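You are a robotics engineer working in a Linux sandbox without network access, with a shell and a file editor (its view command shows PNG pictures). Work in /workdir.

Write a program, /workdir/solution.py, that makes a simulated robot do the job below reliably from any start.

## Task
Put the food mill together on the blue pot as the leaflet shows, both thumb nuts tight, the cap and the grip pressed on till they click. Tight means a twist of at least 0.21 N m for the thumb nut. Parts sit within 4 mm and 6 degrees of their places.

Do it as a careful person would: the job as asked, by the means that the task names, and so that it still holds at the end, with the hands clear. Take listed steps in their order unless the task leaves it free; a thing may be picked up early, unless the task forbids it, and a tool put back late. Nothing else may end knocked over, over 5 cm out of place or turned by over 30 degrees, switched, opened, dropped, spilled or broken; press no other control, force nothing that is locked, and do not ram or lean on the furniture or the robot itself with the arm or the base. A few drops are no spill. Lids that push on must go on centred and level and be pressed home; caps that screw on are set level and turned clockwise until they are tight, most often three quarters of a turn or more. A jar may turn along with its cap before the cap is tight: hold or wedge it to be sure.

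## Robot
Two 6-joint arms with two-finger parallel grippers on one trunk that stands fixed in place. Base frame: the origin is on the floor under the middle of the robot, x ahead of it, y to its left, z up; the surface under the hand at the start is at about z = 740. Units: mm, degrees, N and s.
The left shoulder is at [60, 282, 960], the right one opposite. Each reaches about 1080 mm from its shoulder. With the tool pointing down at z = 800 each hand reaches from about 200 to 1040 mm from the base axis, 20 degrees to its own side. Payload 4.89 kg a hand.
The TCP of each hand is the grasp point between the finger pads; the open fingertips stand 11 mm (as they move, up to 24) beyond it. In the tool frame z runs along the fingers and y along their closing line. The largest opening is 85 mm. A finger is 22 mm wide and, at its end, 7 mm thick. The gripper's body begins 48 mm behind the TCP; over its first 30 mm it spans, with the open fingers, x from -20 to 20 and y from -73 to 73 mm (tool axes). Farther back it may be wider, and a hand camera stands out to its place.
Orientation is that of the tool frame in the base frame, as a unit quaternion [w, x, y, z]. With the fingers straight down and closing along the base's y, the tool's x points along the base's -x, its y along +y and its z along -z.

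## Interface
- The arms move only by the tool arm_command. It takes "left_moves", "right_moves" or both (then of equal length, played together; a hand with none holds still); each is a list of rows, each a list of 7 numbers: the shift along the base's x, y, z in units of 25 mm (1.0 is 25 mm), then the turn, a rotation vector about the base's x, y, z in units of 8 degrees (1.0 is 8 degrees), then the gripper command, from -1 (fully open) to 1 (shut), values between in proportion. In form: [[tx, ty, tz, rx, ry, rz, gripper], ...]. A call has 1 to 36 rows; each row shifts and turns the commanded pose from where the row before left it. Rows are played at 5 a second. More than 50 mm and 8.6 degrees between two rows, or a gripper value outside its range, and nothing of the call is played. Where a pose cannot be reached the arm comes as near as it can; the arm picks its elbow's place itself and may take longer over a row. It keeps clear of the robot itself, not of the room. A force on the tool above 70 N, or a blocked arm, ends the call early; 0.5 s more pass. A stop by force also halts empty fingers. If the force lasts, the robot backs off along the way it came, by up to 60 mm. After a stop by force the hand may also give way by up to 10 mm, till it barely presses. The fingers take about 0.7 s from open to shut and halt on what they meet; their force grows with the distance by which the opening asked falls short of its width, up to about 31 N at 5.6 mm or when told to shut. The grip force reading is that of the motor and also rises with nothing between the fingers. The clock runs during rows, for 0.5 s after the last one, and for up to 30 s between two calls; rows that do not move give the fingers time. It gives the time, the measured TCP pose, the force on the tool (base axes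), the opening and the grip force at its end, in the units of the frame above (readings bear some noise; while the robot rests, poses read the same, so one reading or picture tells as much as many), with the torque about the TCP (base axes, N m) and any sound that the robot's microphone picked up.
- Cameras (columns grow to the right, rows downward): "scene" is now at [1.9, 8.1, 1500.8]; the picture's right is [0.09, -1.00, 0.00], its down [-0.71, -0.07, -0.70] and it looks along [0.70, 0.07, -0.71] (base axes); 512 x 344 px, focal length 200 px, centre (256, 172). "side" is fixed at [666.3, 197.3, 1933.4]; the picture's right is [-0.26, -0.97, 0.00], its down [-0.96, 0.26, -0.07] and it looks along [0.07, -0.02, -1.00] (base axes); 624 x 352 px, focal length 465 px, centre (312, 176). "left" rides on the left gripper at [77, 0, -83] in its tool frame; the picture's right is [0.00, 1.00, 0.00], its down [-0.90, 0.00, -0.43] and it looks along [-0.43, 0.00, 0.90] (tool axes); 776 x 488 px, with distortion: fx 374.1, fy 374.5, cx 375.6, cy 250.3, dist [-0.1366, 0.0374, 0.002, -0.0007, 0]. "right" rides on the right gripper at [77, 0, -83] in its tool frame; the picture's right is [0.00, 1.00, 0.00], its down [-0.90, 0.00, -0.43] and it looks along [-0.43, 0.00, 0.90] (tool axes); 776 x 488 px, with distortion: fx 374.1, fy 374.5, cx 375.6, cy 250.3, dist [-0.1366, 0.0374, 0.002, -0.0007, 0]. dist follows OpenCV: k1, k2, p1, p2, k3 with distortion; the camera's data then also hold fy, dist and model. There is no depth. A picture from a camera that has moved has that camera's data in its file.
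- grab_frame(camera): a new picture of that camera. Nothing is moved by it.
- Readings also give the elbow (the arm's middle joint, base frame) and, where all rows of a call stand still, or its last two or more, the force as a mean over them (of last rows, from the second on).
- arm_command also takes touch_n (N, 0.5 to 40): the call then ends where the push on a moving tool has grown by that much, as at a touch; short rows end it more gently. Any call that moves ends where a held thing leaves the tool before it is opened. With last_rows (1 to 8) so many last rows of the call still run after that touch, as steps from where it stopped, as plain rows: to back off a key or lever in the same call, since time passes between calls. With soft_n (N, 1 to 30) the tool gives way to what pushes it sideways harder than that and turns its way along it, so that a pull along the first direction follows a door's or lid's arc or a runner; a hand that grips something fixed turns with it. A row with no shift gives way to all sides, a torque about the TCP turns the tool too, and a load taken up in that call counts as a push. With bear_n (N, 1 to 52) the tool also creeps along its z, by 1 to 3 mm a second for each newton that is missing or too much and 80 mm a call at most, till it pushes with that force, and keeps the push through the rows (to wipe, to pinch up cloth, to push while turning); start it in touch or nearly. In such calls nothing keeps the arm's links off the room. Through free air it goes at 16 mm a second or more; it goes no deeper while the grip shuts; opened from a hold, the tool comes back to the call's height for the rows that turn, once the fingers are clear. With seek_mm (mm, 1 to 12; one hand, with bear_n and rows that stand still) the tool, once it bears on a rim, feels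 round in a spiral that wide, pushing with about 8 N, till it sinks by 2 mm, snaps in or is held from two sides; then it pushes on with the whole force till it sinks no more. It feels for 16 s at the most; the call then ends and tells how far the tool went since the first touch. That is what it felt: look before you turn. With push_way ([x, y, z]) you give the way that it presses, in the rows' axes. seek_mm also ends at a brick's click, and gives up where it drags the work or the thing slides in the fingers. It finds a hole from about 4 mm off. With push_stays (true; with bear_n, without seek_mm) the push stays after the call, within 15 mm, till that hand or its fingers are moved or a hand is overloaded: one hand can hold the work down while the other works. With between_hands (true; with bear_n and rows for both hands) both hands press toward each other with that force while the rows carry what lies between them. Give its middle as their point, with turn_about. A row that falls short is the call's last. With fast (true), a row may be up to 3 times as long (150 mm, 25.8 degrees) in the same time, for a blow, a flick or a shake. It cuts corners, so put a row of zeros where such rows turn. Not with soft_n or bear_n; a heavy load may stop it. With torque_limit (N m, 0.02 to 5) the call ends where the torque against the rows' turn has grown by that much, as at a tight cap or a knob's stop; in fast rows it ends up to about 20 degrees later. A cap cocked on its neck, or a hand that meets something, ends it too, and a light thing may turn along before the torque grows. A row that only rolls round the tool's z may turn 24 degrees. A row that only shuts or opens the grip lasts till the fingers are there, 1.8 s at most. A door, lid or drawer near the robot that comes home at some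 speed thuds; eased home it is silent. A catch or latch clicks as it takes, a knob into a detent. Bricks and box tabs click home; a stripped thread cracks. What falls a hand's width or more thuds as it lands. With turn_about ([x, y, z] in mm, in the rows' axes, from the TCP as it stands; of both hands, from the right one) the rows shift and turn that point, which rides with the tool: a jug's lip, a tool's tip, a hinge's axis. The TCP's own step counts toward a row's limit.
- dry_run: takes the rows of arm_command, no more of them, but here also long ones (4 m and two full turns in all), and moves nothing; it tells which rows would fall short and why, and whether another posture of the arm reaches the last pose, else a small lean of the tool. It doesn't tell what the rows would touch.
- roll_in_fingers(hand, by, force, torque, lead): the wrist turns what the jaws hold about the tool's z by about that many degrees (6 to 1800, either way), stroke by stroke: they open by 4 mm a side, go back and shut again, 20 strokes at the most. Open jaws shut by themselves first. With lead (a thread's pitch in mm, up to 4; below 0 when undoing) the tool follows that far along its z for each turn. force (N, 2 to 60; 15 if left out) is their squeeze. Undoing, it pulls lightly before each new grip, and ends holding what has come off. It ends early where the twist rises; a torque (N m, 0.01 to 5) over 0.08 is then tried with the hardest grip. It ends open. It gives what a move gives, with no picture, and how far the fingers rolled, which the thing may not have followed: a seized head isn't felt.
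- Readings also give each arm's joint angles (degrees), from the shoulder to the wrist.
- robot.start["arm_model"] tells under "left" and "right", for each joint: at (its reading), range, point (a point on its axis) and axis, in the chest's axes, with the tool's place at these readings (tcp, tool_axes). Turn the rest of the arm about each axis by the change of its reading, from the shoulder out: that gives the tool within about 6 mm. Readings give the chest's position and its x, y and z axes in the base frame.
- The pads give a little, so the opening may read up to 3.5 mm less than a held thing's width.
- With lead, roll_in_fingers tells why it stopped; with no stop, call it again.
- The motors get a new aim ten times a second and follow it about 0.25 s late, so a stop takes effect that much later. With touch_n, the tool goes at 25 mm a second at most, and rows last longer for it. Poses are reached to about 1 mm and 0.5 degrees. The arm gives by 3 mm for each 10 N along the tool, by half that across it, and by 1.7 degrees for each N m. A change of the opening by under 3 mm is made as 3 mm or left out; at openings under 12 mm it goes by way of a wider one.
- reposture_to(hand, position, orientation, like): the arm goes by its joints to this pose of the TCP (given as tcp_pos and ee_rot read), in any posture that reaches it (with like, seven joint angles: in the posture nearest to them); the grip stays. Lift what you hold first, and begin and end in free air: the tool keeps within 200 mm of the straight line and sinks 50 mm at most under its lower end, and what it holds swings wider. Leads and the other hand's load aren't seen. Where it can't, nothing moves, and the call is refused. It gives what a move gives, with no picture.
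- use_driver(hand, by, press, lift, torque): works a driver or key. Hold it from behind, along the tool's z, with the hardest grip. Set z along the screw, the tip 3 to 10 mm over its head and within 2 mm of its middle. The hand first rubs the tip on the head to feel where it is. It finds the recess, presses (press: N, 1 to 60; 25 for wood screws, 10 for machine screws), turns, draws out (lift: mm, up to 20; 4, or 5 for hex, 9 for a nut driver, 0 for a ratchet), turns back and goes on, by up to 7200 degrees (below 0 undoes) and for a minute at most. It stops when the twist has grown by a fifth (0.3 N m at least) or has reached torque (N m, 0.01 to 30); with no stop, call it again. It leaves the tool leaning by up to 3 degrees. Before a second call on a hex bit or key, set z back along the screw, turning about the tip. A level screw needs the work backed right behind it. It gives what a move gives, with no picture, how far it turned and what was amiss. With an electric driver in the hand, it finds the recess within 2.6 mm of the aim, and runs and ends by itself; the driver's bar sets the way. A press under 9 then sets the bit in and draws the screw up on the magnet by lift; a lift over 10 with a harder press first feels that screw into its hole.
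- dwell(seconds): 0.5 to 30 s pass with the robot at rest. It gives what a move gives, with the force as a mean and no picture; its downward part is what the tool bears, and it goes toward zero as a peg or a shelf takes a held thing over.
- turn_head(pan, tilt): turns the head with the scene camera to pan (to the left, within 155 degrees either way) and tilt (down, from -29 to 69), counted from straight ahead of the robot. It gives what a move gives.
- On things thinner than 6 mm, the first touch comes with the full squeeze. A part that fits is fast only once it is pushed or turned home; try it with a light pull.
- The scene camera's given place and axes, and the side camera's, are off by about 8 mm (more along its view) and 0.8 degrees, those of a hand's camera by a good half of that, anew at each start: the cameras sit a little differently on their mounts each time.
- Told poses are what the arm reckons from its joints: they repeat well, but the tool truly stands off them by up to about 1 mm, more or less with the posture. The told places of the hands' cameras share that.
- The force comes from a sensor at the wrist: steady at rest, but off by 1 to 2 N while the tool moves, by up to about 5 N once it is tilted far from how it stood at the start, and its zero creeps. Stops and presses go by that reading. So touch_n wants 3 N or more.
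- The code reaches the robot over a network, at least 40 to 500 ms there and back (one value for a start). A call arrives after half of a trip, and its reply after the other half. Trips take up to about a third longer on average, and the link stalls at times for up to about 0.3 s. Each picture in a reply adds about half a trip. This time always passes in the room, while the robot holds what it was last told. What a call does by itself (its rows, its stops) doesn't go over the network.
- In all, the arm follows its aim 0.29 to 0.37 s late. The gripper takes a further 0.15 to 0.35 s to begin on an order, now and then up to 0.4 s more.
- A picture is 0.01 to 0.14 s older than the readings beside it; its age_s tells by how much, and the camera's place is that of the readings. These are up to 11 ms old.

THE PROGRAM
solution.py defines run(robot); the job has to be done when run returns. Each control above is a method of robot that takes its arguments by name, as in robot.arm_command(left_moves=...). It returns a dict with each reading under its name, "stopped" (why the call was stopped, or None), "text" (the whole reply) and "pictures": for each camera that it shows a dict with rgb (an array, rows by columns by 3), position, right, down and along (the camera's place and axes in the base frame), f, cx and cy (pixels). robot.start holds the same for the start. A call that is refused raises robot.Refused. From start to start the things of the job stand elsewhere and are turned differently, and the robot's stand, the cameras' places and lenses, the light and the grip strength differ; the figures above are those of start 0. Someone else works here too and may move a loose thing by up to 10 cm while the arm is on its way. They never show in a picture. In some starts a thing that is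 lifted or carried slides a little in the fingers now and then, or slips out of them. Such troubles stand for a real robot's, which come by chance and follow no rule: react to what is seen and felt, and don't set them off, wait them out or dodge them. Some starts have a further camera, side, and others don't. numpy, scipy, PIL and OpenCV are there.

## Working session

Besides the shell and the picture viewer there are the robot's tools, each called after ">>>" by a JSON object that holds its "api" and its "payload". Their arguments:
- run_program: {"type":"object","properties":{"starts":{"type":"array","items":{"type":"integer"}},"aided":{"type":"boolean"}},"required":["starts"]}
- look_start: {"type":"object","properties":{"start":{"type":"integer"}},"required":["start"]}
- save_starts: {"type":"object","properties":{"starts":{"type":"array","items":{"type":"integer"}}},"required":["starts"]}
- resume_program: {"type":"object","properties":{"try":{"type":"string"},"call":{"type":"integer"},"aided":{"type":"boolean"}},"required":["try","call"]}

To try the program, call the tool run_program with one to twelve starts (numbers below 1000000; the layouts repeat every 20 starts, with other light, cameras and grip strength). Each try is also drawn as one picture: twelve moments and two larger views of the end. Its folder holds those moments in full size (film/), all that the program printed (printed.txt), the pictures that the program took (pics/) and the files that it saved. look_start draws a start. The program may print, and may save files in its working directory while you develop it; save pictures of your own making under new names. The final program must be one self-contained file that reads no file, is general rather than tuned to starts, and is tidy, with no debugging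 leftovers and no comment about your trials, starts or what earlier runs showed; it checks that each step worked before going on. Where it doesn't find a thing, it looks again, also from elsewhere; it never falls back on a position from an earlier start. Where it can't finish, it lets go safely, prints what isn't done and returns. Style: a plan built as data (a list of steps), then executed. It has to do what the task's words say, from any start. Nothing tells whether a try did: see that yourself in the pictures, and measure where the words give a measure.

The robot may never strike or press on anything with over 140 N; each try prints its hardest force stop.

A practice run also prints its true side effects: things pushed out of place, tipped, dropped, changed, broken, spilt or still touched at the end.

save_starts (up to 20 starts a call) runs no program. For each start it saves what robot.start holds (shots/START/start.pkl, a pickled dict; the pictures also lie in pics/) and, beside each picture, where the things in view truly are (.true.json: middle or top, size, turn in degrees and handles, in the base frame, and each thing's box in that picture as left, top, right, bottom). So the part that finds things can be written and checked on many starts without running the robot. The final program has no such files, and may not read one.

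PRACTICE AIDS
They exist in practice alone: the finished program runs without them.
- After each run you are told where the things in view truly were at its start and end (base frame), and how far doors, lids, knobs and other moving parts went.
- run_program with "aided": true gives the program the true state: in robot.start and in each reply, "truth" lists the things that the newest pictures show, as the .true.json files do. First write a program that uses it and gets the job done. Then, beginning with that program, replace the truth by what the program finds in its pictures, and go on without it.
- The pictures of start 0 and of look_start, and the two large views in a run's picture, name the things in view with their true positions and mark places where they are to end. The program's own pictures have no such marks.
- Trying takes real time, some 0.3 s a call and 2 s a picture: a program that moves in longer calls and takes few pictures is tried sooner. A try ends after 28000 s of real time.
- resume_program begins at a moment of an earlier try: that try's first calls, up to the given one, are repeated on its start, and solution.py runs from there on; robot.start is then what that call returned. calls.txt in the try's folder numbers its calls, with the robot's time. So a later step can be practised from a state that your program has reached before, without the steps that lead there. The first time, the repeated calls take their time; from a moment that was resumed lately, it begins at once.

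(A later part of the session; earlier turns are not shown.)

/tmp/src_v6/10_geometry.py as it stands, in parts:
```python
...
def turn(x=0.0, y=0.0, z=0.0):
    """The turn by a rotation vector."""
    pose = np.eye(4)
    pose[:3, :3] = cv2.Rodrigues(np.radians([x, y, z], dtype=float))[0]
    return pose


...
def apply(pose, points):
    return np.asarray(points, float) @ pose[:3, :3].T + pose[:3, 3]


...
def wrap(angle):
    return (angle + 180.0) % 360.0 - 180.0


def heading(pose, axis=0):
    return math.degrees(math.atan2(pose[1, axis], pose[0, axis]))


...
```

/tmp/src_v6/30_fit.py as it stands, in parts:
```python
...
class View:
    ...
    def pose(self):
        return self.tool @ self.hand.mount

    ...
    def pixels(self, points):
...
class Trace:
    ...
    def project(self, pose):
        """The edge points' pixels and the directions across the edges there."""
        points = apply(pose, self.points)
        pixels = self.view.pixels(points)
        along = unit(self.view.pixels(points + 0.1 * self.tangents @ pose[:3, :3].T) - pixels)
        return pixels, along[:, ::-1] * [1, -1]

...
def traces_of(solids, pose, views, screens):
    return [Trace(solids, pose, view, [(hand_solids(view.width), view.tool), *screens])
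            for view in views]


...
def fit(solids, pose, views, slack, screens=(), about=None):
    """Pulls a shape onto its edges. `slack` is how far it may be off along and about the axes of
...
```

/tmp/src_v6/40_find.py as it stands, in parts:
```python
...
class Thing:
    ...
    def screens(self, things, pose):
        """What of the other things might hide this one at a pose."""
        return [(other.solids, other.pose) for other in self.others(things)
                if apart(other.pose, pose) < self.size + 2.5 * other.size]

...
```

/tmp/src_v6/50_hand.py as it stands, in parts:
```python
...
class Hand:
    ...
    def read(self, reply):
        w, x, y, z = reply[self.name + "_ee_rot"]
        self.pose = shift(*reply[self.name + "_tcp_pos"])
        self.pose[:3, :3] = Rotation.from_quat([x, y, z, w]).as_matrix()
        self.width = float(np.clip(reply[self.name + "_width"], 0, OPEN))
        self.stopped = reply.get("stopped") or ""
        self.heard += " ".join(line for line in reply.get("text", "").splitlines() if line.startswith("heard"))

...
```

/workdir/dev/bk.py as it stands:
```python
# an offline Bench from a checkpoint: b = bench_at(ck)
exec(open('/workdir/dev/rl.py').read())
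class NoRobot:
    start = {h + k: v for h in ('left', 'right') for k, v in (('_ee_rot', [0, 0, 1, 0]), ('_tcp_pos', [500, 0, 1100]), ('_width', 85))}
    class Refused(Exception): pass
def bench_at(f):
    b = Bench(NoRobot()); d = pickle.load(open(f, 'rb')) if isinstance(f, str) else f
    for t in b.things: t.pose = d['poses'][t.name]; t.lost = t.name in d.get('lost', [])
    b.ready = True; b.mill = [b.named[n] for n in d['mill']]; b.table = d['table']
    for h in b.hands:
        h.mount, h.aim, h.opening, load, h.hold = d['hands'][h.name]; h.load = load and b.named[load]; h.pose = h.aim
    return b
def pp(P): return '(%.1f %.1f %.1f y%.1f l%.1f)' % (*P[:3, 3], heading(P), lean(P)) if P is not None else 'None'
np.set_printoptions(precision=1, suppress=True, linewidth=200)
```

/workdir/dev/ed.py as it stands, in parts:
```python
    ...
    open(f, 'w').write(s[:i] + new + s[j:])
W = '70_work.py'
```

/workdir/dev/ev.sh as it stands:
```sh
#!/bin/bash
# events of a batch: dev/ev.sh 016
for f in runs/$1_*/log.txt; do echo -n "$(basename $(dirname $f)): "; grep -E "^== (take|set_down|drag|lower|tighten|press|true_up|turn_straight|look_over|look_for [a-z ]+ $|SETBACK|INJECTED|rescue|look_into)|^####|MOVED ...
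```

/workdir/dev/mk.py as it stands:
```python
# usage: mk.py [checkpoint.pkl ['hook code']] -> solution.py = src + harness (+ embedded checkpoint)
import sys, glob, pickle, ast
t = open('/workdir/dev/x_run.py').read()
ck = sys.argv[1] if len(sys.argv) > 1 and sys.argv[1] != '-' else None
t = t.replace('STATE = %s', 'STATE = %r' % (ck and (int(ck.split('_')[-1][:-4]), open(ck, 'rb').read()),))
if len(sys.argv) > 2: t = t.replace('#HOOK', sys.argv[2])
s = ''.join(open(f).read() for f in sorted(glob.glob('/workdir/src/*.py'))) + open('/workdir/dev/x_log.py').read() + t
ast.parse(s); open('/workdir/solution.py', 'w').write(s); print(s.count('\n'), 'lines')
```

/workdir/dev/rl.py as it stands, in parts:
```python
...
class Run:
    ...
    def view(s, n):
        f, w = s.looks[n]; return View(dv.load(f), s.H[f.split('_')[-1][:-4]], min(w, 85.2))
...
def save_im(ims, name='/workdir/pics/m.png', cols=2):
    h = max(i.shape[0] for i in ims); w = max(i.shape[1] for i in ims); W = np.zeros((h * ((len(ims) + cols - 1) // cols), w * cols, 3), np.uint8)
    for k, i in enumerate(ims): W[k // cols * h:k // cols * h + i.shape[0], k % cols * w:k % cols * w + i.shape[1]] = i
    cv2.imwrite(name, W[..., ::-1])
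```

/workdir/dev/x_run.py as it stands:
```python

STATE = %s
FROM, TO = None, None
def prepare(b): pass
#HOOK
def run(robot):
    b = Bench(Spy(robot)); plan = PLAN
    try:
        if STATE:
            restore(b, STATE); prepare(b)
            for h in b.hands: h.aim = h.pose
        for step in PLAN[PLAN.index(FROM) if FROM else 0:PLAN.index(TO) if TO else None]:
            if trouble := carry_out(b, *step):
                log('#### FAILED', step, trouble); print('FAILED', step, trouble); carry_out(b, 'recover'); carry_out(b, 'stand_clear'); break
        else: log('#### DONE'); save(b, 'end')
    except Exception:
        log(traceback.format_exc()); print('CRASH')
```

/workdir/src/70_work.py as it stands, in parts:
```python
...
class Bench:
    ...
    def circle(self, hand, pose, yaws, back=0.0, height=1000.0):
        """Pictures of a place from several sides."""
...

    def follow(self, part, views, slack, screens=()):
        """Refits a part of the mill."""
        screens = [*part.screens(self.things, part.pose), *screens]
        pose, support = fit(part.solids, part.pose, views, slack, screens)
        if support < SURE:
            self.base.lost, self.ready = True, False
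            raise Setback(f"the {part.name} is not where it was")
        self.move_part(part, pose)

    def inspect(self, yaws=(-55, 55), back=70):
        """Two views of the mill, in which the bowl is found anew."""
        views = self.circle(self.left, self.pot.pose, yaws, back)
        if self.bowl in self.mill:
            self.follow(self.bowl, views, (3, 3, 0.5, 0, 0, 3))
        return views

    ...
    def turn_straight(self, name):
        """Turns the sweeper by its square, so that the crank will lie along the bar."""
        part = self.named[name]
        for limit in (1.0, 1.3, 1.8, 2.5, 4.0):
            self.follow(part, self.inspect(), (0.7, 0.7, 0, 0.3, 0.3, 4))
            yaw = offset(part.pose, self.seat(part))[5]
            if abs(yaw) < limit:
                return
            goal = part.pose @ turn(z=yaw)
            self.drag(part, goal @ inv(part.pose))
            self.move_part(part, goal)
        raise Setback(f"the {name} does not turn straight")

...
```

```bash
cd /workdir; export OMP_NUM_THREADS=1 OPENBLAS_NUM_THREADS=1; python3 dev/ends.py 023; awk '/^== turn_straight/{p=1} p' runs/023_start7001/log.txt | grep -E "^==|fit (sweeper|crank)|look left (sweeper|crank)|seek" | cut -c1-150 | head -60
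```

```text
7000 1 est [0.6 0.1 0.4] true [0.3 0.  0. ] | end true [ 0.3 -0.3  0. ] est [0.6 0.1 0.3] crank 0.0 sw 0.0
7001 1 est [0.4 0.3 0.1] true [1. 1. 0.] | end true [1.3 0.7 0. ] est [0.3 0.  0.1] crank 6.0 sw 5.0
7007 1 est [-0.  -0.9  0.6] true [-1. -1.  1.] | end true [-2.  0.  0.] est [-1.2 -0.1 -0.2] crank 0.0 sw 0.0
7010 1 est [-0.2  0.3 -0.3] true [0. 0. 0.] | end true [0. 0. 0.] est [-0.1  0.6 -0.1] crank 0.0 sw 0.0
7012 2 est [ 0.3  0.5 -0.1] true [1.  0.7 1. ] | end true [1. 0. 1.] est [ 0.7 -0.1 -0.3] crank 0.0 sw 0.0
7013 1 est [-0.3  0.2 -0.3] true [-0.3  0.   0. ] | end true [0. 0. 0.] est [-0.2 -0.2 -0.4] crank -1.0 sw -1.0
7014 1 est [ 1.2 -0.2 -0.1] true [ 1. -1.  0.] | end true [ 1.  -0.3  0. ] est [ 1.5 -0.4 -0.1] crank 0.0 sw 0.0
7015 1 est [ 0.   0.  -0.5] true [ 0.  -0.7 -1. ] | end true [ 0.  -0.7 -1. ] est [-0.   0.  -0.6] crank -1.0 sw -1.0
7016 1 est [ 0.5  0.2 -0.2] true [0.7 1.  0. ] | end true [0.7 1.  0. ] est [ 0.6  0.2 -0.2] crank 1.0 sw 0.0
7017 1 est [ 0.8 -0.3  0.1] true [1.  0.7 1. ] | end true [1.3 0.3 1. ] est [ 0.5 -0.2  0.1] crank 1.0 sw 1.0
7018 3 est [-0.9  0.2 -0.1] true [-2.   1.7  0. ] | end true [-2.3  1.   0. ] est [-1.3  0.2 -0.4] crank -1.0 sw -1.0
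7019 2 est [-0.2  0.2 -0.6] true [-1.   0.3 -1. ] | end true [ 0.  0. -1.] est [ 0.4  0.1 -0.5] crank 0.0 sw -1.0
mean [ 0.19  0.05 -0.09  0.06  0.22  0.08  0.11  0.14  0.    0.14  0.02 -0.19  0.42  0.17]
sd   [0.53 0.35 0.32 0.94 0.8  0.64 1.13 0.5  0.58 0.76 0.24 0.26 1.8  1.57]
err [-0.13  0.17  0.17] [0.56 0.67 0.48]
== turn_straight sweeper 
228 look left sweeper[808.0, 198.0, 854.0] y-78.0 t0
230 look left sweeper[808.0, 198.0, 854.0] y-78.0 t0
    fit sweeper (808.2 197.6 795.1 y-87.2 l0.1) moved [ 0.2 -1.   0.   0.   0.  -0.2] sup 0.75
== place crank 
== take crank tilt 0
== reach_for crank tilt 0
232 look left crank[602.0, 13.0, 758.0] y-123.0 t0
    fit crank (621.7 42.6 740.0 y-122.5 l0.0) moved [0.3 0.3 0.  0.  0.  0.5] sup 0.83
== lower crank 
== line_up crank 
237 look left crank[810.0, 163.0, 946.0] y-88.0 t0
    fit crank (808.8 197.4 927.8 y-87.3 l0.3) moved [ 0.1 -0.  -0.2 -0.2 -0.1  0.3] sup 0.84
    fit crank (808.8 197.3 927.8 y-87.2 l0.7) moved [ 0.1 -0.1 -0.2 -0.6 -0.2  0.3] sup 0.84
    fit crank (808.8 197.3 927.8 y-87.2 l0.8) moved [ 0.1 -0.1 -0.2 -0.8 -0.2  0.3] sup 0.85
    fit sweeper (808.3 197.6 794.8 y-86.7 l0.0) moved [ 0.1  0.1 -0.  -0.1 -0.1  0.5] sup 0.71
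== line_up -> (808.2 197.6 911.3 y93.0 l179.8)
240 t1003  l 2 [0 0 0] bear_n=8 seek_mm=4 -> [807.9 197.4 911.4] F [0.2 0.5 1.2] T -0.02 0.00 0.02 w 23.9 the left tool went since the first touch: [-
245 look left crank[813.0, 162.0, 902.0] y-82.0 t3
247 look left crank[813.0, 162.0, 902.0] y-82.0 t3
== sits crank 
    fit crank (808.5 197.2 885.4 y-82.4 l3.0) moved [ 0.2 -0.3 -0.3 -1.8  0.6  4.3] sup 0.90
== sits -> True
== place grip 
== take grip tilt 45
== reach_for grip tilt 45
== set_down  
== take grip tilt 0
== reach_for grip tilt 0
== lower grip 
== line_up grip 
    fit crank (808.5 197.8 885.7 y-82.0 l4.4) moved [-0.1  0.5 -0.  -0.2  0.1  0.3] sup 0.93
== line_up -> (819.4 123.8 939.2 y158.1 l175.8)
== sits grip 
== sits -> True
== press grip 
== place grip 
== place cap 
== take cap tilt 0
== reach_for cap tilt 0
== lower cap 
== line_up cap 
    fit sweeper (808.9 196.8 794.9 y-82.6 l0.1) moved [ 0.6 -0.6 -0.   0.1 -0.   4.1] sup 0.76
== line_up -> (808.8 196.5 928.1 y172.4 l179.9)
== sits cap 
== sits -> True
== press cap 
== place cap 
== true_up  
== look_over  
== sits first nut 
== sits -> True
== sits second nut 
== sits -> True
== sits crank 
    fit crank (809.1 196.2 885.1 y-82.1 l0.5) moved [ 0.4 -0.5 -0.1  0.2  0.4  0.6] sup 0.88
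== sits -> True
== sits grip 
== sits -> True
== sits cap 
```

```bash
cd /workdir; export OMP_NUM_THREADS=1 OPENBLAS_NUM_THREADS=1; python3 - <<'EOF'
exec(open('/workdir/dev/bk.py').read())
for s in (7001,):
    R=Run(glob.glob('/workdir/runs/023_start%d'%s)[0])
    for n in sorted(R.truth):
        if n>200:
            T={t['name']:t for t in R.truth[n]}
            print(n,R.tag.get(n),*['%s %s y%s'%(k.split()[-1],T[k]['centre'][:2],T[k]['yaw']) for k in ('blue enamel pot','cross bar','spiral sweeper','red crank') if k in T])
EOF
```

```text
206 reach_for second nut tilt 0 pot [807.0, 197.0] y-87.0 bar [811.0, 197.0] y93.0 sweeper [811.0, 197.0] y-78.0 crank [602.0, 13.0] y-123.0
208 reach_for second nut tilt 0 pot [807.0, 197.0] y-87.0 bar [811.0, 197.0] y93.0 sweeper [811.0, 197.0] y-78.0 crank [602.0, 13.0] y-123.0
210 true_up pot [807.0, 197.0] y-87.0 bar [811.0, 197.0] y93.0 sweeper [811.0, 197.0] y-78.0 crank [602.0, 13.0] y-123.0
212 true_up pot [807.0, 197.0] y-87.0 bar [811.0, 197.0] y93.0 sweeper [811.0, 197.0] y-78.0 crank [602.0, 13.0] y-123.0
214 reach_for bar tilt 0 pot [807.0, 197.0] y-87.0 bar [811.0, 197.0] y93.0 sweeper [811.0, 197.0] y-78.0 crank [602.0, 13.0] y-123.0
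224 reach_for bar tilt 0 pot [807.0, 197.0] y-87.0 bar [808.0, 198.0] y93.0 sweeper [808.0, 198.0] y-78.0 crank [602.0, 13.0] y-123.0
226 reach_for bar tilt 0 pot [807.0, 197.0] y-87.0 bar [808.0, 198.0] y93.0 sweeper [808.0, 198.0] y-78.0 crank [602.0, 13.0] y-123.0
228 turn_straight sweeper pot [807.0, 197.0] y-87.0 bar [808.0, 198.0] y93.0 sweeper [808.0, 198.0] y-78.0 crank [602.0, 13.0] y-123.0
230 turn_straight sweeper pot [807.0, 197.0] y-87.0 bar [808.0, 198.0] y93.0 sweeper [808.0, 198.0] y-78.0 crank [602.0, 13.0] y-123.0
232 reach_for crank tilt 0 pot [807.0, 197.0] y-87.0 bar [808.0, 198.0] y93.0 sweeper [808.0, 198.0] y-78.0 crank [602.0, 13.0] y-123.0
237 line_up crank pot [807.0, 197.0] y-87.0 bar [808.0, 198.0] y93.0 sweeper [808.0, 198.0] y-78.0 crank [810.0, 163.0] y-88.0
245 line_up crank pot [807.0, 197.0] y-87.0 bar [808.0, 198.0] y93.0 sweeper [808.0, 197.0] y-79.0 crank [813.0, 162.0] y-82.0
247 line_up crank pot [807.0, 197.0] y-87.0 bar [808.0, 198.0] y93.0 sweeper [808.0, 197.0] y-79.0 crank [813.0, 162.0] y-82.0
250 reach_for grip tilt 45 pot [807.0, 197.0] y-87.0 bar [808.0, 198.0] y93.0 sweeper [808.0, 197.0] y-79.0 crank [813.0, 162.0] y-82.0
261 reach_for grip tilt 0 pot [807.0, 197.0] y-87.0 bar [808.0, 198.0] y93.0 sweeper [808.0, 197.0] y-79.0 crank [813.0, 162.0] y-82.0
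266 line_up grip pot [807.0, 197.0] y-87.0 bar [808.0, 198.0] y93.0 sweeper [808.0, 197.0] y-79.0 crank [813.0, 162.0] y-82.0
272 line_up grip pot [807.0, 197.0] y-87.0 bar [808.0, 198.0] y93.0 sweeper [809.0, 197.0] y-82.0 crank [813.0, 162.0] y-82.0
274 line_up grip pot [807.0, 197.0] y-87.0 bar [808.0, 198.0] y93.0 sweeper [809.0, 197.0] y-82.0 crank [813.0, 162.0] y-82.0
282 reach_for cap tilt 0 pot [807.0, 197.0] y-87.0 bar [808.0, 198.0] y93.0 sweeper [809.0, 197.0] y-82.0 crank [814.0, 161.0] y-82.0
287 line_up cap pot [807.0, 197.0] y-87.0 bar [808.0, 198.0] y93.0 sweeper [809.0, 197.0] y-82.0 crank [814.0, 161.0] y-82.0
293 line_up cap pot [807.0, 197.0] y-87.0 bar [808.0, 198.0] y93.0 sweeper [809.0, 197.0] y-82.0 crank [814.0, 162.0] y-82.0
295 line_up cap pot [807.0, 197.0] y-87.0 bar [808.0, 198.0] y93.0 sweeper [809.0, 197.0] y-82.0 crank [814.0, 162.0] y-82.0
304 true_up pot [807.0, 197.0] y-87.0 bar [808.0, 198.0] y93.0 sweeper [809.0, 197.0] y-82.0 crank [814.0, 162.0] y-81.0
306 true_up pot [807.0, 197.0] y-87.0 bar [808.0, 198.0] y93.0 sweeper [809.0, 197.0] y-82.0 crank [814.0, 162.0] y-81.0
308 look_over pot [807.0, 197.0] y-87.0 bar [808.0, 198.0] y93.0 sweeper [809.0, 197.0] y-82.0 crank [814.0, 162.0] y-81.0
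310 look_over pot [807.0, 197.0] y-87.0 bar [808.0, 198.0] y93.0 sweeper [809.0, 197.0] y-82.0 crank [814.0, 162.0] y-81.0
```

```bash
cd /workdir; export OMP_NUM_THREADS=1 OPENBLAS_NUM_THREADS=1; cat dev/ld.py; python3 - <<'EOF'
exec(open('/workdir/dev/bk.py').read())
R=Run(glob.glob('/workdir/runs/023_start7001')[0])
last=None
for n in sorted(R.truth):
    T={t['name']:t for t in R.truth[n]}
    cur=[T[k]['yaw'] for k in ('blue enamel pot','food mill bowl','sieve disc','spiral sweeper') if k in T]
    if cur!=last and len(cur)==4: print(n,R.tag.get(n),cur); last=cur
b=bench_at(glob.glob(R.d+'/ck_turn_straight*')[0]); s=b.named['sweeper']
ims=[]
for n in (228,230):
    v=R.view(n); im=v.image.clip(0,255).astype(np.uint8); c=v.pixels(apply(s.pose,[0,0,50])).astype(int); Z=4
    big=cv2.resize(im,None,fx=Z,fy=Z,interpolation=cv2.INTER_CUBIC)
    for yaw,col in ((0,(255,0,0)),(9,(0,255,0))):
        P=s.pose@turn(z=yaw); tr=traces_of(s.solids,P,[v],s.screens(b.things,P))[0]
        for p in tr.project(P)[0]: cv2.circle(big,tuple(((p+.5)*Z).astype(int)),1,col,-1)
    ims.append(big[(c[1]-110)*Z:(c[1]+90)*Z,(c[0]-100)*Z:(c[0]+100)*Z])
save_im(ims)
EOF
```

```text
import glob, pickle, json, sys, types, os
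import numpy as np
np.set_printoptions(precision=2, suppress=True, linewidth=200)
sys.path.insert(0, '/workdir/dev')
import dv
exec(''.join(open(f).read() for f in sorted(glob.glob('/workdir/src/*.py'))))
NOM = shift(77, 0, -83.7) @ np.array([[0, -.9024, -.4309, 0], [1, 0, 0, 0], [0, -.4309, .9024, 0], [0, 0, 0, 1]])
NOM[:3, :3] = Rotation.from_matrix(NOM[:3, :3]).as_matrix()
class FH:
    def __init__(s, name, mount): s.name = name; s.told_mount = mount.copy(); s.mount = mount.copy()
def told_mount0(h):
    d = pickle.load(open('/workdir/shots/0/start.pkl', 'rb'))
    T = shift(*d[h + '_tcp_pos']); T[:3, :3] = Rotation.from_matrix(np.array(d['arm_model'][h]['tool_axes']).T).as_matrix()
    return inv(T) @ picture_pose(d['pictures'][h])
NAMES = {'blue enamel pot': 'pot', 'food mill bowl': 'bowl', 'sieve disc': 'disc', 'spiral sweeper': 'sweeper', 'coil spring': 'spring', 'white collar': 'collar',
         'cross bar': 'bar', 'red crank': 'crank', 'thumb nut': 'nut', 'wooden grip': 'grip', 'red cap': 'cap', 'leaflet': 'leaflet'}
def true_pose(t):
    n = NAMES[t['name']]; c = t['centre']
    if n == 'grip' and t['tilt'] > 45:
        return None
    P = shift(*c) @ turn(z=t['yaw']) @ shift(z=-t['size'][2] / 2)
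    if abs(P[2, 3] - 740) < 1.1: P[2, 3] = 740
    if n == 'bowl': P = P @ shift(y=45)
    if n == 'crank': P = P @ shift(x=-35)
    return P
def draw(view, items, box=None, s=3):
    im = cv2.resize(view.image.clip(0, 255).astype(np.uint8), None, fx=s, fy=s, interpolation=cv2.INTER_CUBIC)
    allp = []
    for solids, pose, *scr in items:
        t = Trace(solids, pose, view, scr[0] if scr else []); px, _ = t.project(pose); allp.append(px)
        for p, w in zip(px, t.weights): cv2.circle(im, tuple(((p + .5) * s * 16 - 8).astype(int)), 14, (0, 255, 0) if w > .9 else (255, 0, 255), -1, cv2.LINE_AA, 4)
    if box == 'auto':
        a = np.vstack(allp); box = np.r_[a.min(0) - 8, a.max(0) + 8].clip(0, None) if len(a) else None
    if box is not None: b = (np.array(box) * s).astype(int); im = im[b[1]:b[3], b[0]:b[2]]
    return im
RECS = sorted(glob.glob('/workdir/runs/00[56]_*/rec.pkl'), key=lambda f: int(f.split('start')[1].split('/')[0]))
def true_pose(t):
    n = NAMES[t['name']]; c = t['centre']
    if n == 'grip' and t['tilt'] > 45:
        return shift(*c) @ turn(z=t['yaw']) @ turn(y=-t['tilt']) @ shift(z=-23)
    P = shift(*c) @ turn(z=t['yaw']) @ shift(z=-t['size'][2] / 2)
    if abs(P[2, 3] - 740) < 1.1: P[2, 3] = 740
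    if n == 'bowl': P = P @ shift(y=45)
    if n == 'crank': P = P @ shift(x=-35)
    if n == 'leaflet': P = shift(c[0], c[1], 740) @ turn(z=t['yaw']) @ shift(y=-92)
    return P
def load_rec(f):
    r = pickle.load(open(f, 'rb'))
    hands = {h: FH(h, TOLD_MOUNT) for h in ('left', 'right')}
    views = [View(x['pic'], hands[x['hand']], 85.2) for x in r]
    truth = {}
    for x in r[:8]:
        for t in x['truth']:
            n = NAMES[t['name']]
            if n == 'nut':
                if 'nut' in truth and apart(truth['nut'], true_pose(t)) > 5: n = 'nut2'
            truth[n] = true_pose(t)
    return hands, views, truth

RECS7 = sorted(glob.glob('/workdir/runs/007_*/rec.pkl'))
class Th:
    def __init__(s,n,p): s.name=n; s.solids=SHAPES[n.rstrip('2')]; s.pose=p.copy()
    def may_hide(s,o): return s is not o and s.name in('pot','bowl','sweeper') and apart(s.pose,o.pose)<300
3 survey [-88.0, -172.0, -142.0, -102.0]
26 line_up bowl [-88.0, -85.0, -142.0, -102.0]
32 line_up bowl [-88.0, -89.0, -142.0, -102.0]
49 reach_for disc tilt 0 [-88.0, -89.0, 38.0, -102.0]
54 line_up disc [-88.0, -89.0, 69.0, -102.0]
76 reach_for sweeper tilt 0 [-88.0, -89.0, 69.0, -120.0]
81 line_up sweeper [-88.0, -89.0, 69.0, -89.0]
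104 line_up spring [-88.0, -89.0, 74.0, -81.0]
161 reach_for first nut tilt 0 [-88.0, -87.0, 75.0, -79.0]
206 reach_for second nut tilt 0 [-87.0, -87.0, 76.0, -78.0]
245 line_up crank [-87.0, -87.0, 76.0, -79.0]
272 line_up grip [-87.0, -87.0, 76.0, -82.0]
```

View /workdir/pics/m.png

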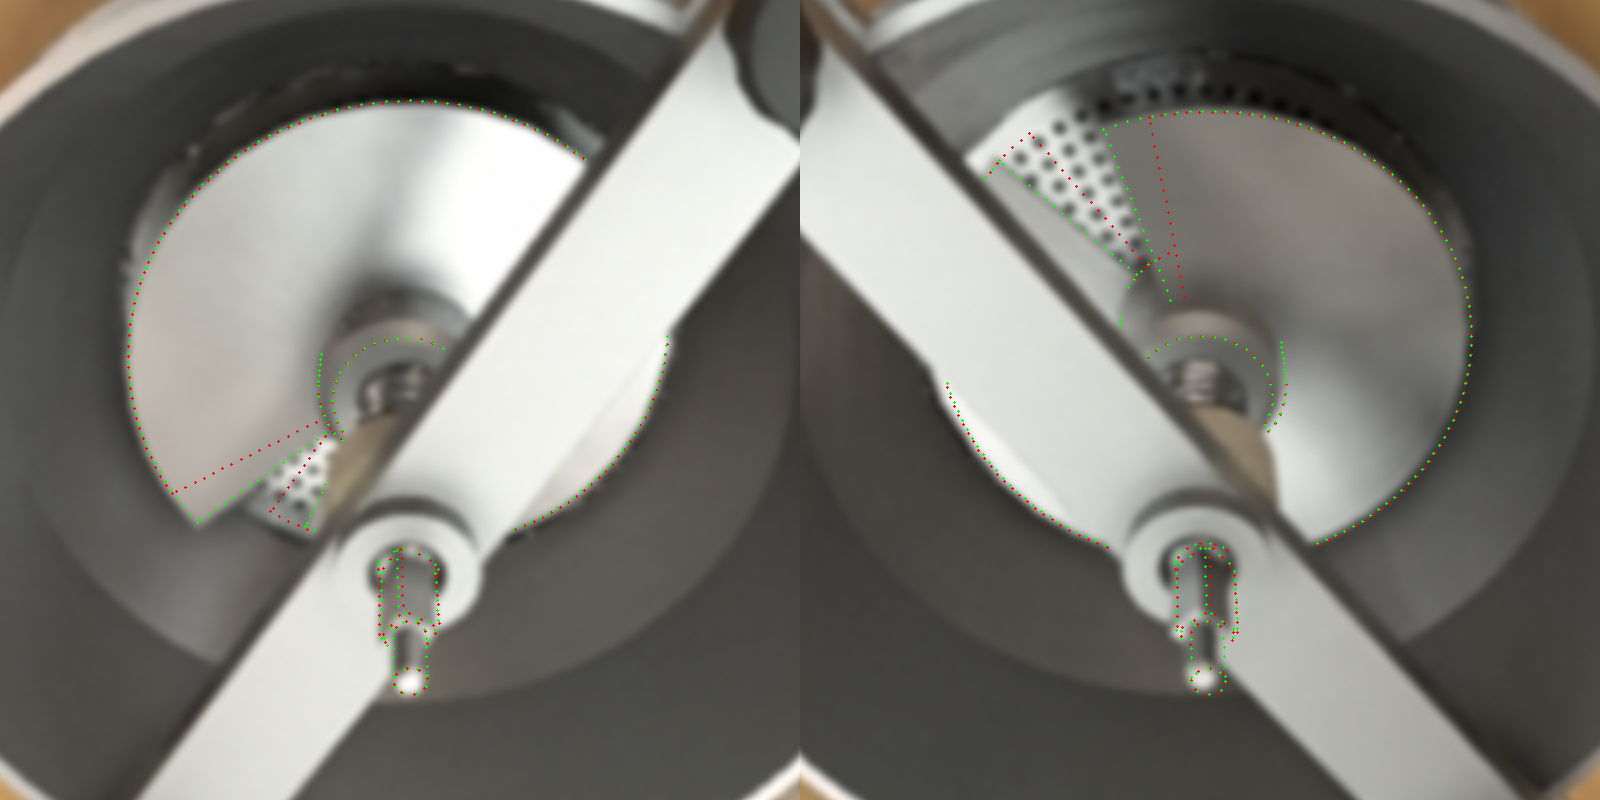

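```bash
cd /workdir; export OMP_NUM_THREADS=1 OPENBLAS_NUM_THREADS=1; cat > /tmp/t5.py <<'EOF'
exec(open('/workdir/dev/bk.py').read())
import time
for d in sorted(sum((glob.glob('/workdir/runs/%s_*'%b) for b in sys.argv[1:]),[])):
    ts=sorted(glob.glob(d+'/ck_turn_straight*'))
    if not ts: continue
    R=Run(d); n0=int(ts[0].split('_')[-1][:-4]); ns=[n for n in sorted(R.looks) if n>n0][:2]
    b=bench_at(ts[0]); s=b.named['sweeper']; views=[R.view(n) for n in ns]
    b.follow(b.bowl,views,(3,3,.5,0,0,3))
    T={t['name']:t for t in R.truth[ns[0]]}; ty=T['spiral sweeper']['yaw']; t0=time.time()
    sc=s.screens(b.things,s.pose)
    fits=[fit(s.solids,s.pose@turn(z=y),views,(0.7,0.7,0,0.3,0.3,3),sc) for y in range(-42,43,6)]
    errs=[wrap(heading(p)-ty) for p,_ in fits]; sup=[x for _,x in fits]; k=np.argmax(sup)
    wrong=max(x for e,x in zip(errs,sup) if abs(e-errs[k])>3)
    print(d[-4:],'prior err %.1f'%wrap(heading(s.pose)-ty),'best err %.1f sup %.2f next %.2f'%(errs[k],sup[k],wrong),'%.1fs'%(time.time()-t0),flush=True)
EOF
python3 /tmp/t5.py 019 023 > /tmp/a.txt & python3 /tmp/t5.py 020 021 > /tmp/b.txt; wait; cat /tmp/a.txt /tmp/b.txt
```

```text
3008 prior err -0.9 best err 1.0 sup 0.78 next 0.70 1.9s
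3010 prior err -1.3 best err 0.5 sup 0.89 next 0.80 1.9s
3011 prior err -0.3 best err -0.1 sup 0.88 next 0.81 2.0s
3012 prior err -1.4 best err 0.8 sup 0.82 next 0.79 2.3s
3013 prior err 0.8 best err 1.0 sup 0.88 next 0.83 2.2s
3014 prior err -1.9 best err 0.6 sup 0.84 next 0.77 2.2s
3015 prior err -3.7 best err 0.1 sup 0.88 next 0.80 1.8s
3016 prior err -2.7 best err -0.6 sup 0.87 next 0.78 1.9s
3017 prior err -0.4 best err 0.5 sup 0.83 next 0.71 1.9s
3018 prior err -0.5 best err -0.5 sup 0.78 next 0.69 1.8s
3019 prior err -0.5 best err 0.6 sup 0.89 next 0.81 2.0s
7000 prior err -1.4 best err 0.1 sup 0.79 next 0.69 1.9s
7001 prior err -9.0 best err 0.6 sup 0.88 next 0.83 1.9s
7007 prior err -0.5 best err 1.1 sup 0.86 next 0.76 2.0s
7010 prior err -0.3 best err 0.8 sup 0.89 next 0.82 2.0s
7012 prior err -0.3 best err -0.0 sup 0.76 next 0.74 1.9s
7013 prior err -2.3 best err 0.2 sup 0.86 next 0.80 1.9s
7014 prior err 0.4 best err 0.1 sup 0.73 next 0.70 1.9s
7015 prior err 0.8 best err 0.4 sup 0.88 next 0.79 2.2s
7016 prior err 0.4 best err 0.2 sup 0.85 next 0.80 1.8s
7017 prior err -1.7 best err 0.5 sup 0.78 next 0.75 2.0s
7018 prior err -0.4 best err -0.0 sup 0.88 next 0.79 1.9s
7019 prior err -2.7 best err -0.3 sup 0.86 next 0.76 1.9s
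4000 prior err -2.0 best err 0.3 sup 0.87 next 0.79 1.9s
4001 prior err 1.2 best err 0.7 sup 0.86 next 0.77 2.0s
4002 prior err -1.1 best err 0.7 sup 0.89 next 0.83 1.9s
4003 prior err -1.3 best err -0.5 sup 0.86 next 0.75 2.0s
4004 prior err 0.6 best err 0.6 sup 0.73 next 0.63 1.8s
4005 prior err -1.9 best err 0.3 sup 0.89 next 0.81 1.9s
4006 prior err -0.1 best err -0.2 sup 0.84 next 0.75 1.8s
4007 prior err -0.3 best err -0.0 sup 0.90 next 0.84 1.9s
4008 prior err 0.4 best err 1.2 sup 0.83 next 0.76 2.3s
4009 prior err -1.9 best err 0.4 sup 0.85 next 0.77 2.2s
4010 prior err 0.2 best err 0.9 sup 0.84 next 0.78 1.9s
4011 prior err -0.1 best err 0.9 sup 0.81 next 0.75 2.0s
5000 prior err -1.7 best err 0.9 sup 0.85 next 0.77 1.8s
5002 prior err -2.3 best err 1.0 sup 0.88 next 0.80 2.2s
5003 prior err -0.5 best err 0.9 sup 0.81 next 0.74 1.8s
5012 prior err 0.2 best err 0.1 sup 0.89 next 0.82 1.9s
5013 prior err -1.0 best err 0.6 sup 0.84 next 0.73 1.9s
5017 prior err -0.4 best err 0.3 sup 0.63 next 0.61 1.9s
```

```bash
cd /workdir; python3 - <<'EOF'
def sub(p,a,b):
    p='/workdir/src/'+p; s=open(p).read(); assert s.count(a)==1,(p,a,s.count(a)); open(p,'w').write(s.replace(a,b))
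sub('70_work.py','''    def follow(self, part, views, slack, screens=()):
        """Refits a part of the mill."""
        screens = [*part.screens(self.things, part.pose), *screens]
        pose, support = fit(part.solids, part.pose, views, slack, screens)
''','''    def follow(self, part, views, slack, screens=(), yaws=(0,)):
        """Refits a part of the mill, which may have turned by about one of the `yaws`."""
        screens = [*part.screens(self.things, part.pose), *screens]
        fits = [fit(part.solids, part.pose @ turn(z=yaw), views, slack, screens) for yaw in yaws]
        pose, support = max(fits, key=lambda pair: pair[1])
''')
sub('70_work.py','''        for limit in (1.0, 1.3, 1.8, 2.5, 4.0):
            self.follow(part, self.inspect(), (0.7, 0.7, 0, 0.3, 0.3, 4))
''','''        for limit in (1.3, 1.6, 2.0, 2.5, 4.0):
            self.follow(part, self.inspect(), (0.7, 0.7, 0, 0.3, 0.3, 3), yaws=range(-30, 31, 6))
''')
EOF
dev/ev.sh 023 330; for s in 7012 7014 7001; do grep -B9 -A1 "fingers missed" runs/023_start$s/log.txt | sed -E 's/ T [-0-9. ]+ w/ w/; s/  +/ /g' | cut -c1-130 | grep -v tint; grep MOVED runs/023_start$s/log.txt; done
```

```text
023_start7000: n1 v bow L dis L swe v swe L spr L col L bar L n1 L T n2 L seek T U drag S drag cra L gri45 v gri L P cap L P U O #### DONE 

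023_start7001: bow L dis v dis L swe v swe L spr L seek col L bar L n1 L T n2 [fingers missed the n2] ? n2 L T U drag S cra L seek gri45 v gri L P cap L P U O #### DONE 

023_start7007: spr v n1 v bow L dis L swe35 v swe L spr L col L bar L n1 L seek T n2 L T U S drag drag cra L gri45 v gri L P cap L P U drag O #### DONE 

023_start7010: spr v bow L dis L swe v swe L spr L col L bar L n1 L T n2 L T U drag S drag cra L gri45 v gri L P cap L P U O #### DONE 

023_start7012: dis15 v n1 v bow L dis [fingers missed the disc] ? dis25 v dis L swe v swe L spr L col L bar L n1 L T n2 L T U drag S cra L gri49 v gri L P cap L seek P U drag O #### DONE 

023_start7013: bow L dis L swe v swe L spr L col L bar L n1 L T n2 L T U drag S drag cra L gri59 v gri L P cap [cap GONE] ? cap45 v cap L seek P U O #### DONE 

023_start7014: bow L dis L swe v swe L spr L col L bar L n1 [fingers missed the n1] ? n145 v n1 L T n2 L T U drag (M nut) S cra L gri45 v gri L P cap45 v cap L P U O #### DONE 

023_start7015: n1 v bow L dis v dis L swe v swe [sweeper GONE] ? swe L spr L col L bar v bar L n1 L T n2 L T U drag S cra L gri45 v gri L P cap L P U O #### DONE 

023_start7016: bow L dis v [disc SLIP] ? dis L swe v swe L spr [spring SLIP] ? spr L col L bar L n1 L seek T n2 L T U drag S cra L gri49 v gri L P cap L P U O #### DONE 

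023_start7017: dis25 v n2 v gri45 v cap v drag bow L dis L swe v swe L spr L col L bar v bar L n1 L T n2 L T U drag S drag cra L gri L P cap L P U O #### DONE 

023_start7018: dis35 v spr v drag bow L dis L swe35 v swe L spr L col L bar45 v bar L n1 L T n2 L T U drag drag S drag cra v cra L gri45 v gri L P cap L P U drag O #### DONE 

023_start7019: n2 v gri45 v bow L dis L swe v swe L spr L col L bar L n1 L T n2 L T (M collar) U drag S drag cra L gri L P cap L seek P U drag O #### DONE 

== take disc tilt 0
== reach_for disc tilt 0
55 t151 l 19 [ 24 -159 -160] -> [859.5 19.9 840.4] F [ 0.6 -0.2 0.6] w 32.5 
56 look left disc[859.0, 20.0, 752.0] y172.0 t0
 fit disc (859.1 20.4 740.0 y-0.7 l0.0) moved [ 0. 0.5 0. 0. 0. -0.7] sup 0.92
57 t152 l 1 [ -1 0 -15] -> [858.4 19.7 826.2] F [ 0.3 -0.2 0.4] w 32.5 
58 t156 l 12 [ 1 1 -56] touch_n=6 -> [860.3 20.6 770.9] F [ 0.2 -0.3 0.5] w 32.5 
59 t157 l 3 [0 0 0] -> [860.3 20.6 770.8] F [ 0. -0.1 0.4] w 0.0 
== SETBACK in take : the fingers missed the disc
== recover 
== take first nut tilt 0
== reach_for first nut tilt 0
126 t344 l 26 [ -94 -42 -164] -> [659.9 118.9 836.5] F [ 0.3 0.5 -0.5] w 49.9 
127 look left nut[660.0, 119.0, 748.0] y130.0 t0 nut[598.0, 110.0, 748.0] y-142.0 t0
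 fit nut (660.3 119.7 740.0 y0.2 l0.0) moved [ 0.3 -0. 0. 0. 0. 0.2] sup 0.74
128 t345 l 1 [ 0 0 -15] -> [659.9 119.6 821.5] F [-0.5 -0.5 0.1] w 49.9 
129 t348 l 12 [ 0 0 -56] touch_n=6 -> [659.4 119.5 766.2] F [-0.1 -0.1 0.2] w 49.9 
130 t350 l 3 [0 0 0] -> [659.4 119.4 766.3] F [-0.3 0. 0.3] w 0.0 
== SETBACK in take : the fingers missed the first nut
== recover 
   MOVED nut [795. 328. 888.] [793. 108. 888.] t 0
== take second nut tilt 0
== reach_for second nut tilt 0
164 t654 l 16 [ -78 230 -165] -> [690. 369.9 836.2] F [ 0.5 -0.2 0.8] w 50.5 
165 look left nut[690.0, 370.0, 748.0] y-89.0 t0 nut[807.0, 306.0, 888.0] y-178.0 t0
 fit nut (690.6 369.1 740.0 y0.4 l0.0) moved [-0.2 -0.4 0. 0. 0. 0.5] sup 0.80
166 t657 l 1 [ 0 0 -16] -> [690.2 369. 820.3] F [0.1 0. 0.4] w 50.5 
167 t660 l 11 [ 0 0 -55] touch_n=6 -> [690.2 369. 765.2] F [ 0.3 -0.3 0.5] w 50.5 
168 t662 l 3 [0 0 0] -> [690.1 369. 765.2] F [ 0.5 -0.3 0.6] w 0.0 
== SETBACK in take : the fingers missed the second nut
== recover 
```

```bash
cd /workdir; python3 dev/mk.py - "$(cat dev/x_chaos.py; echo; echo 'CHAOS = (2, 1)')"; rm -rf /tmp/src_v7; cp -r src /tmp/src_v7
```

```text
2190 lines
```

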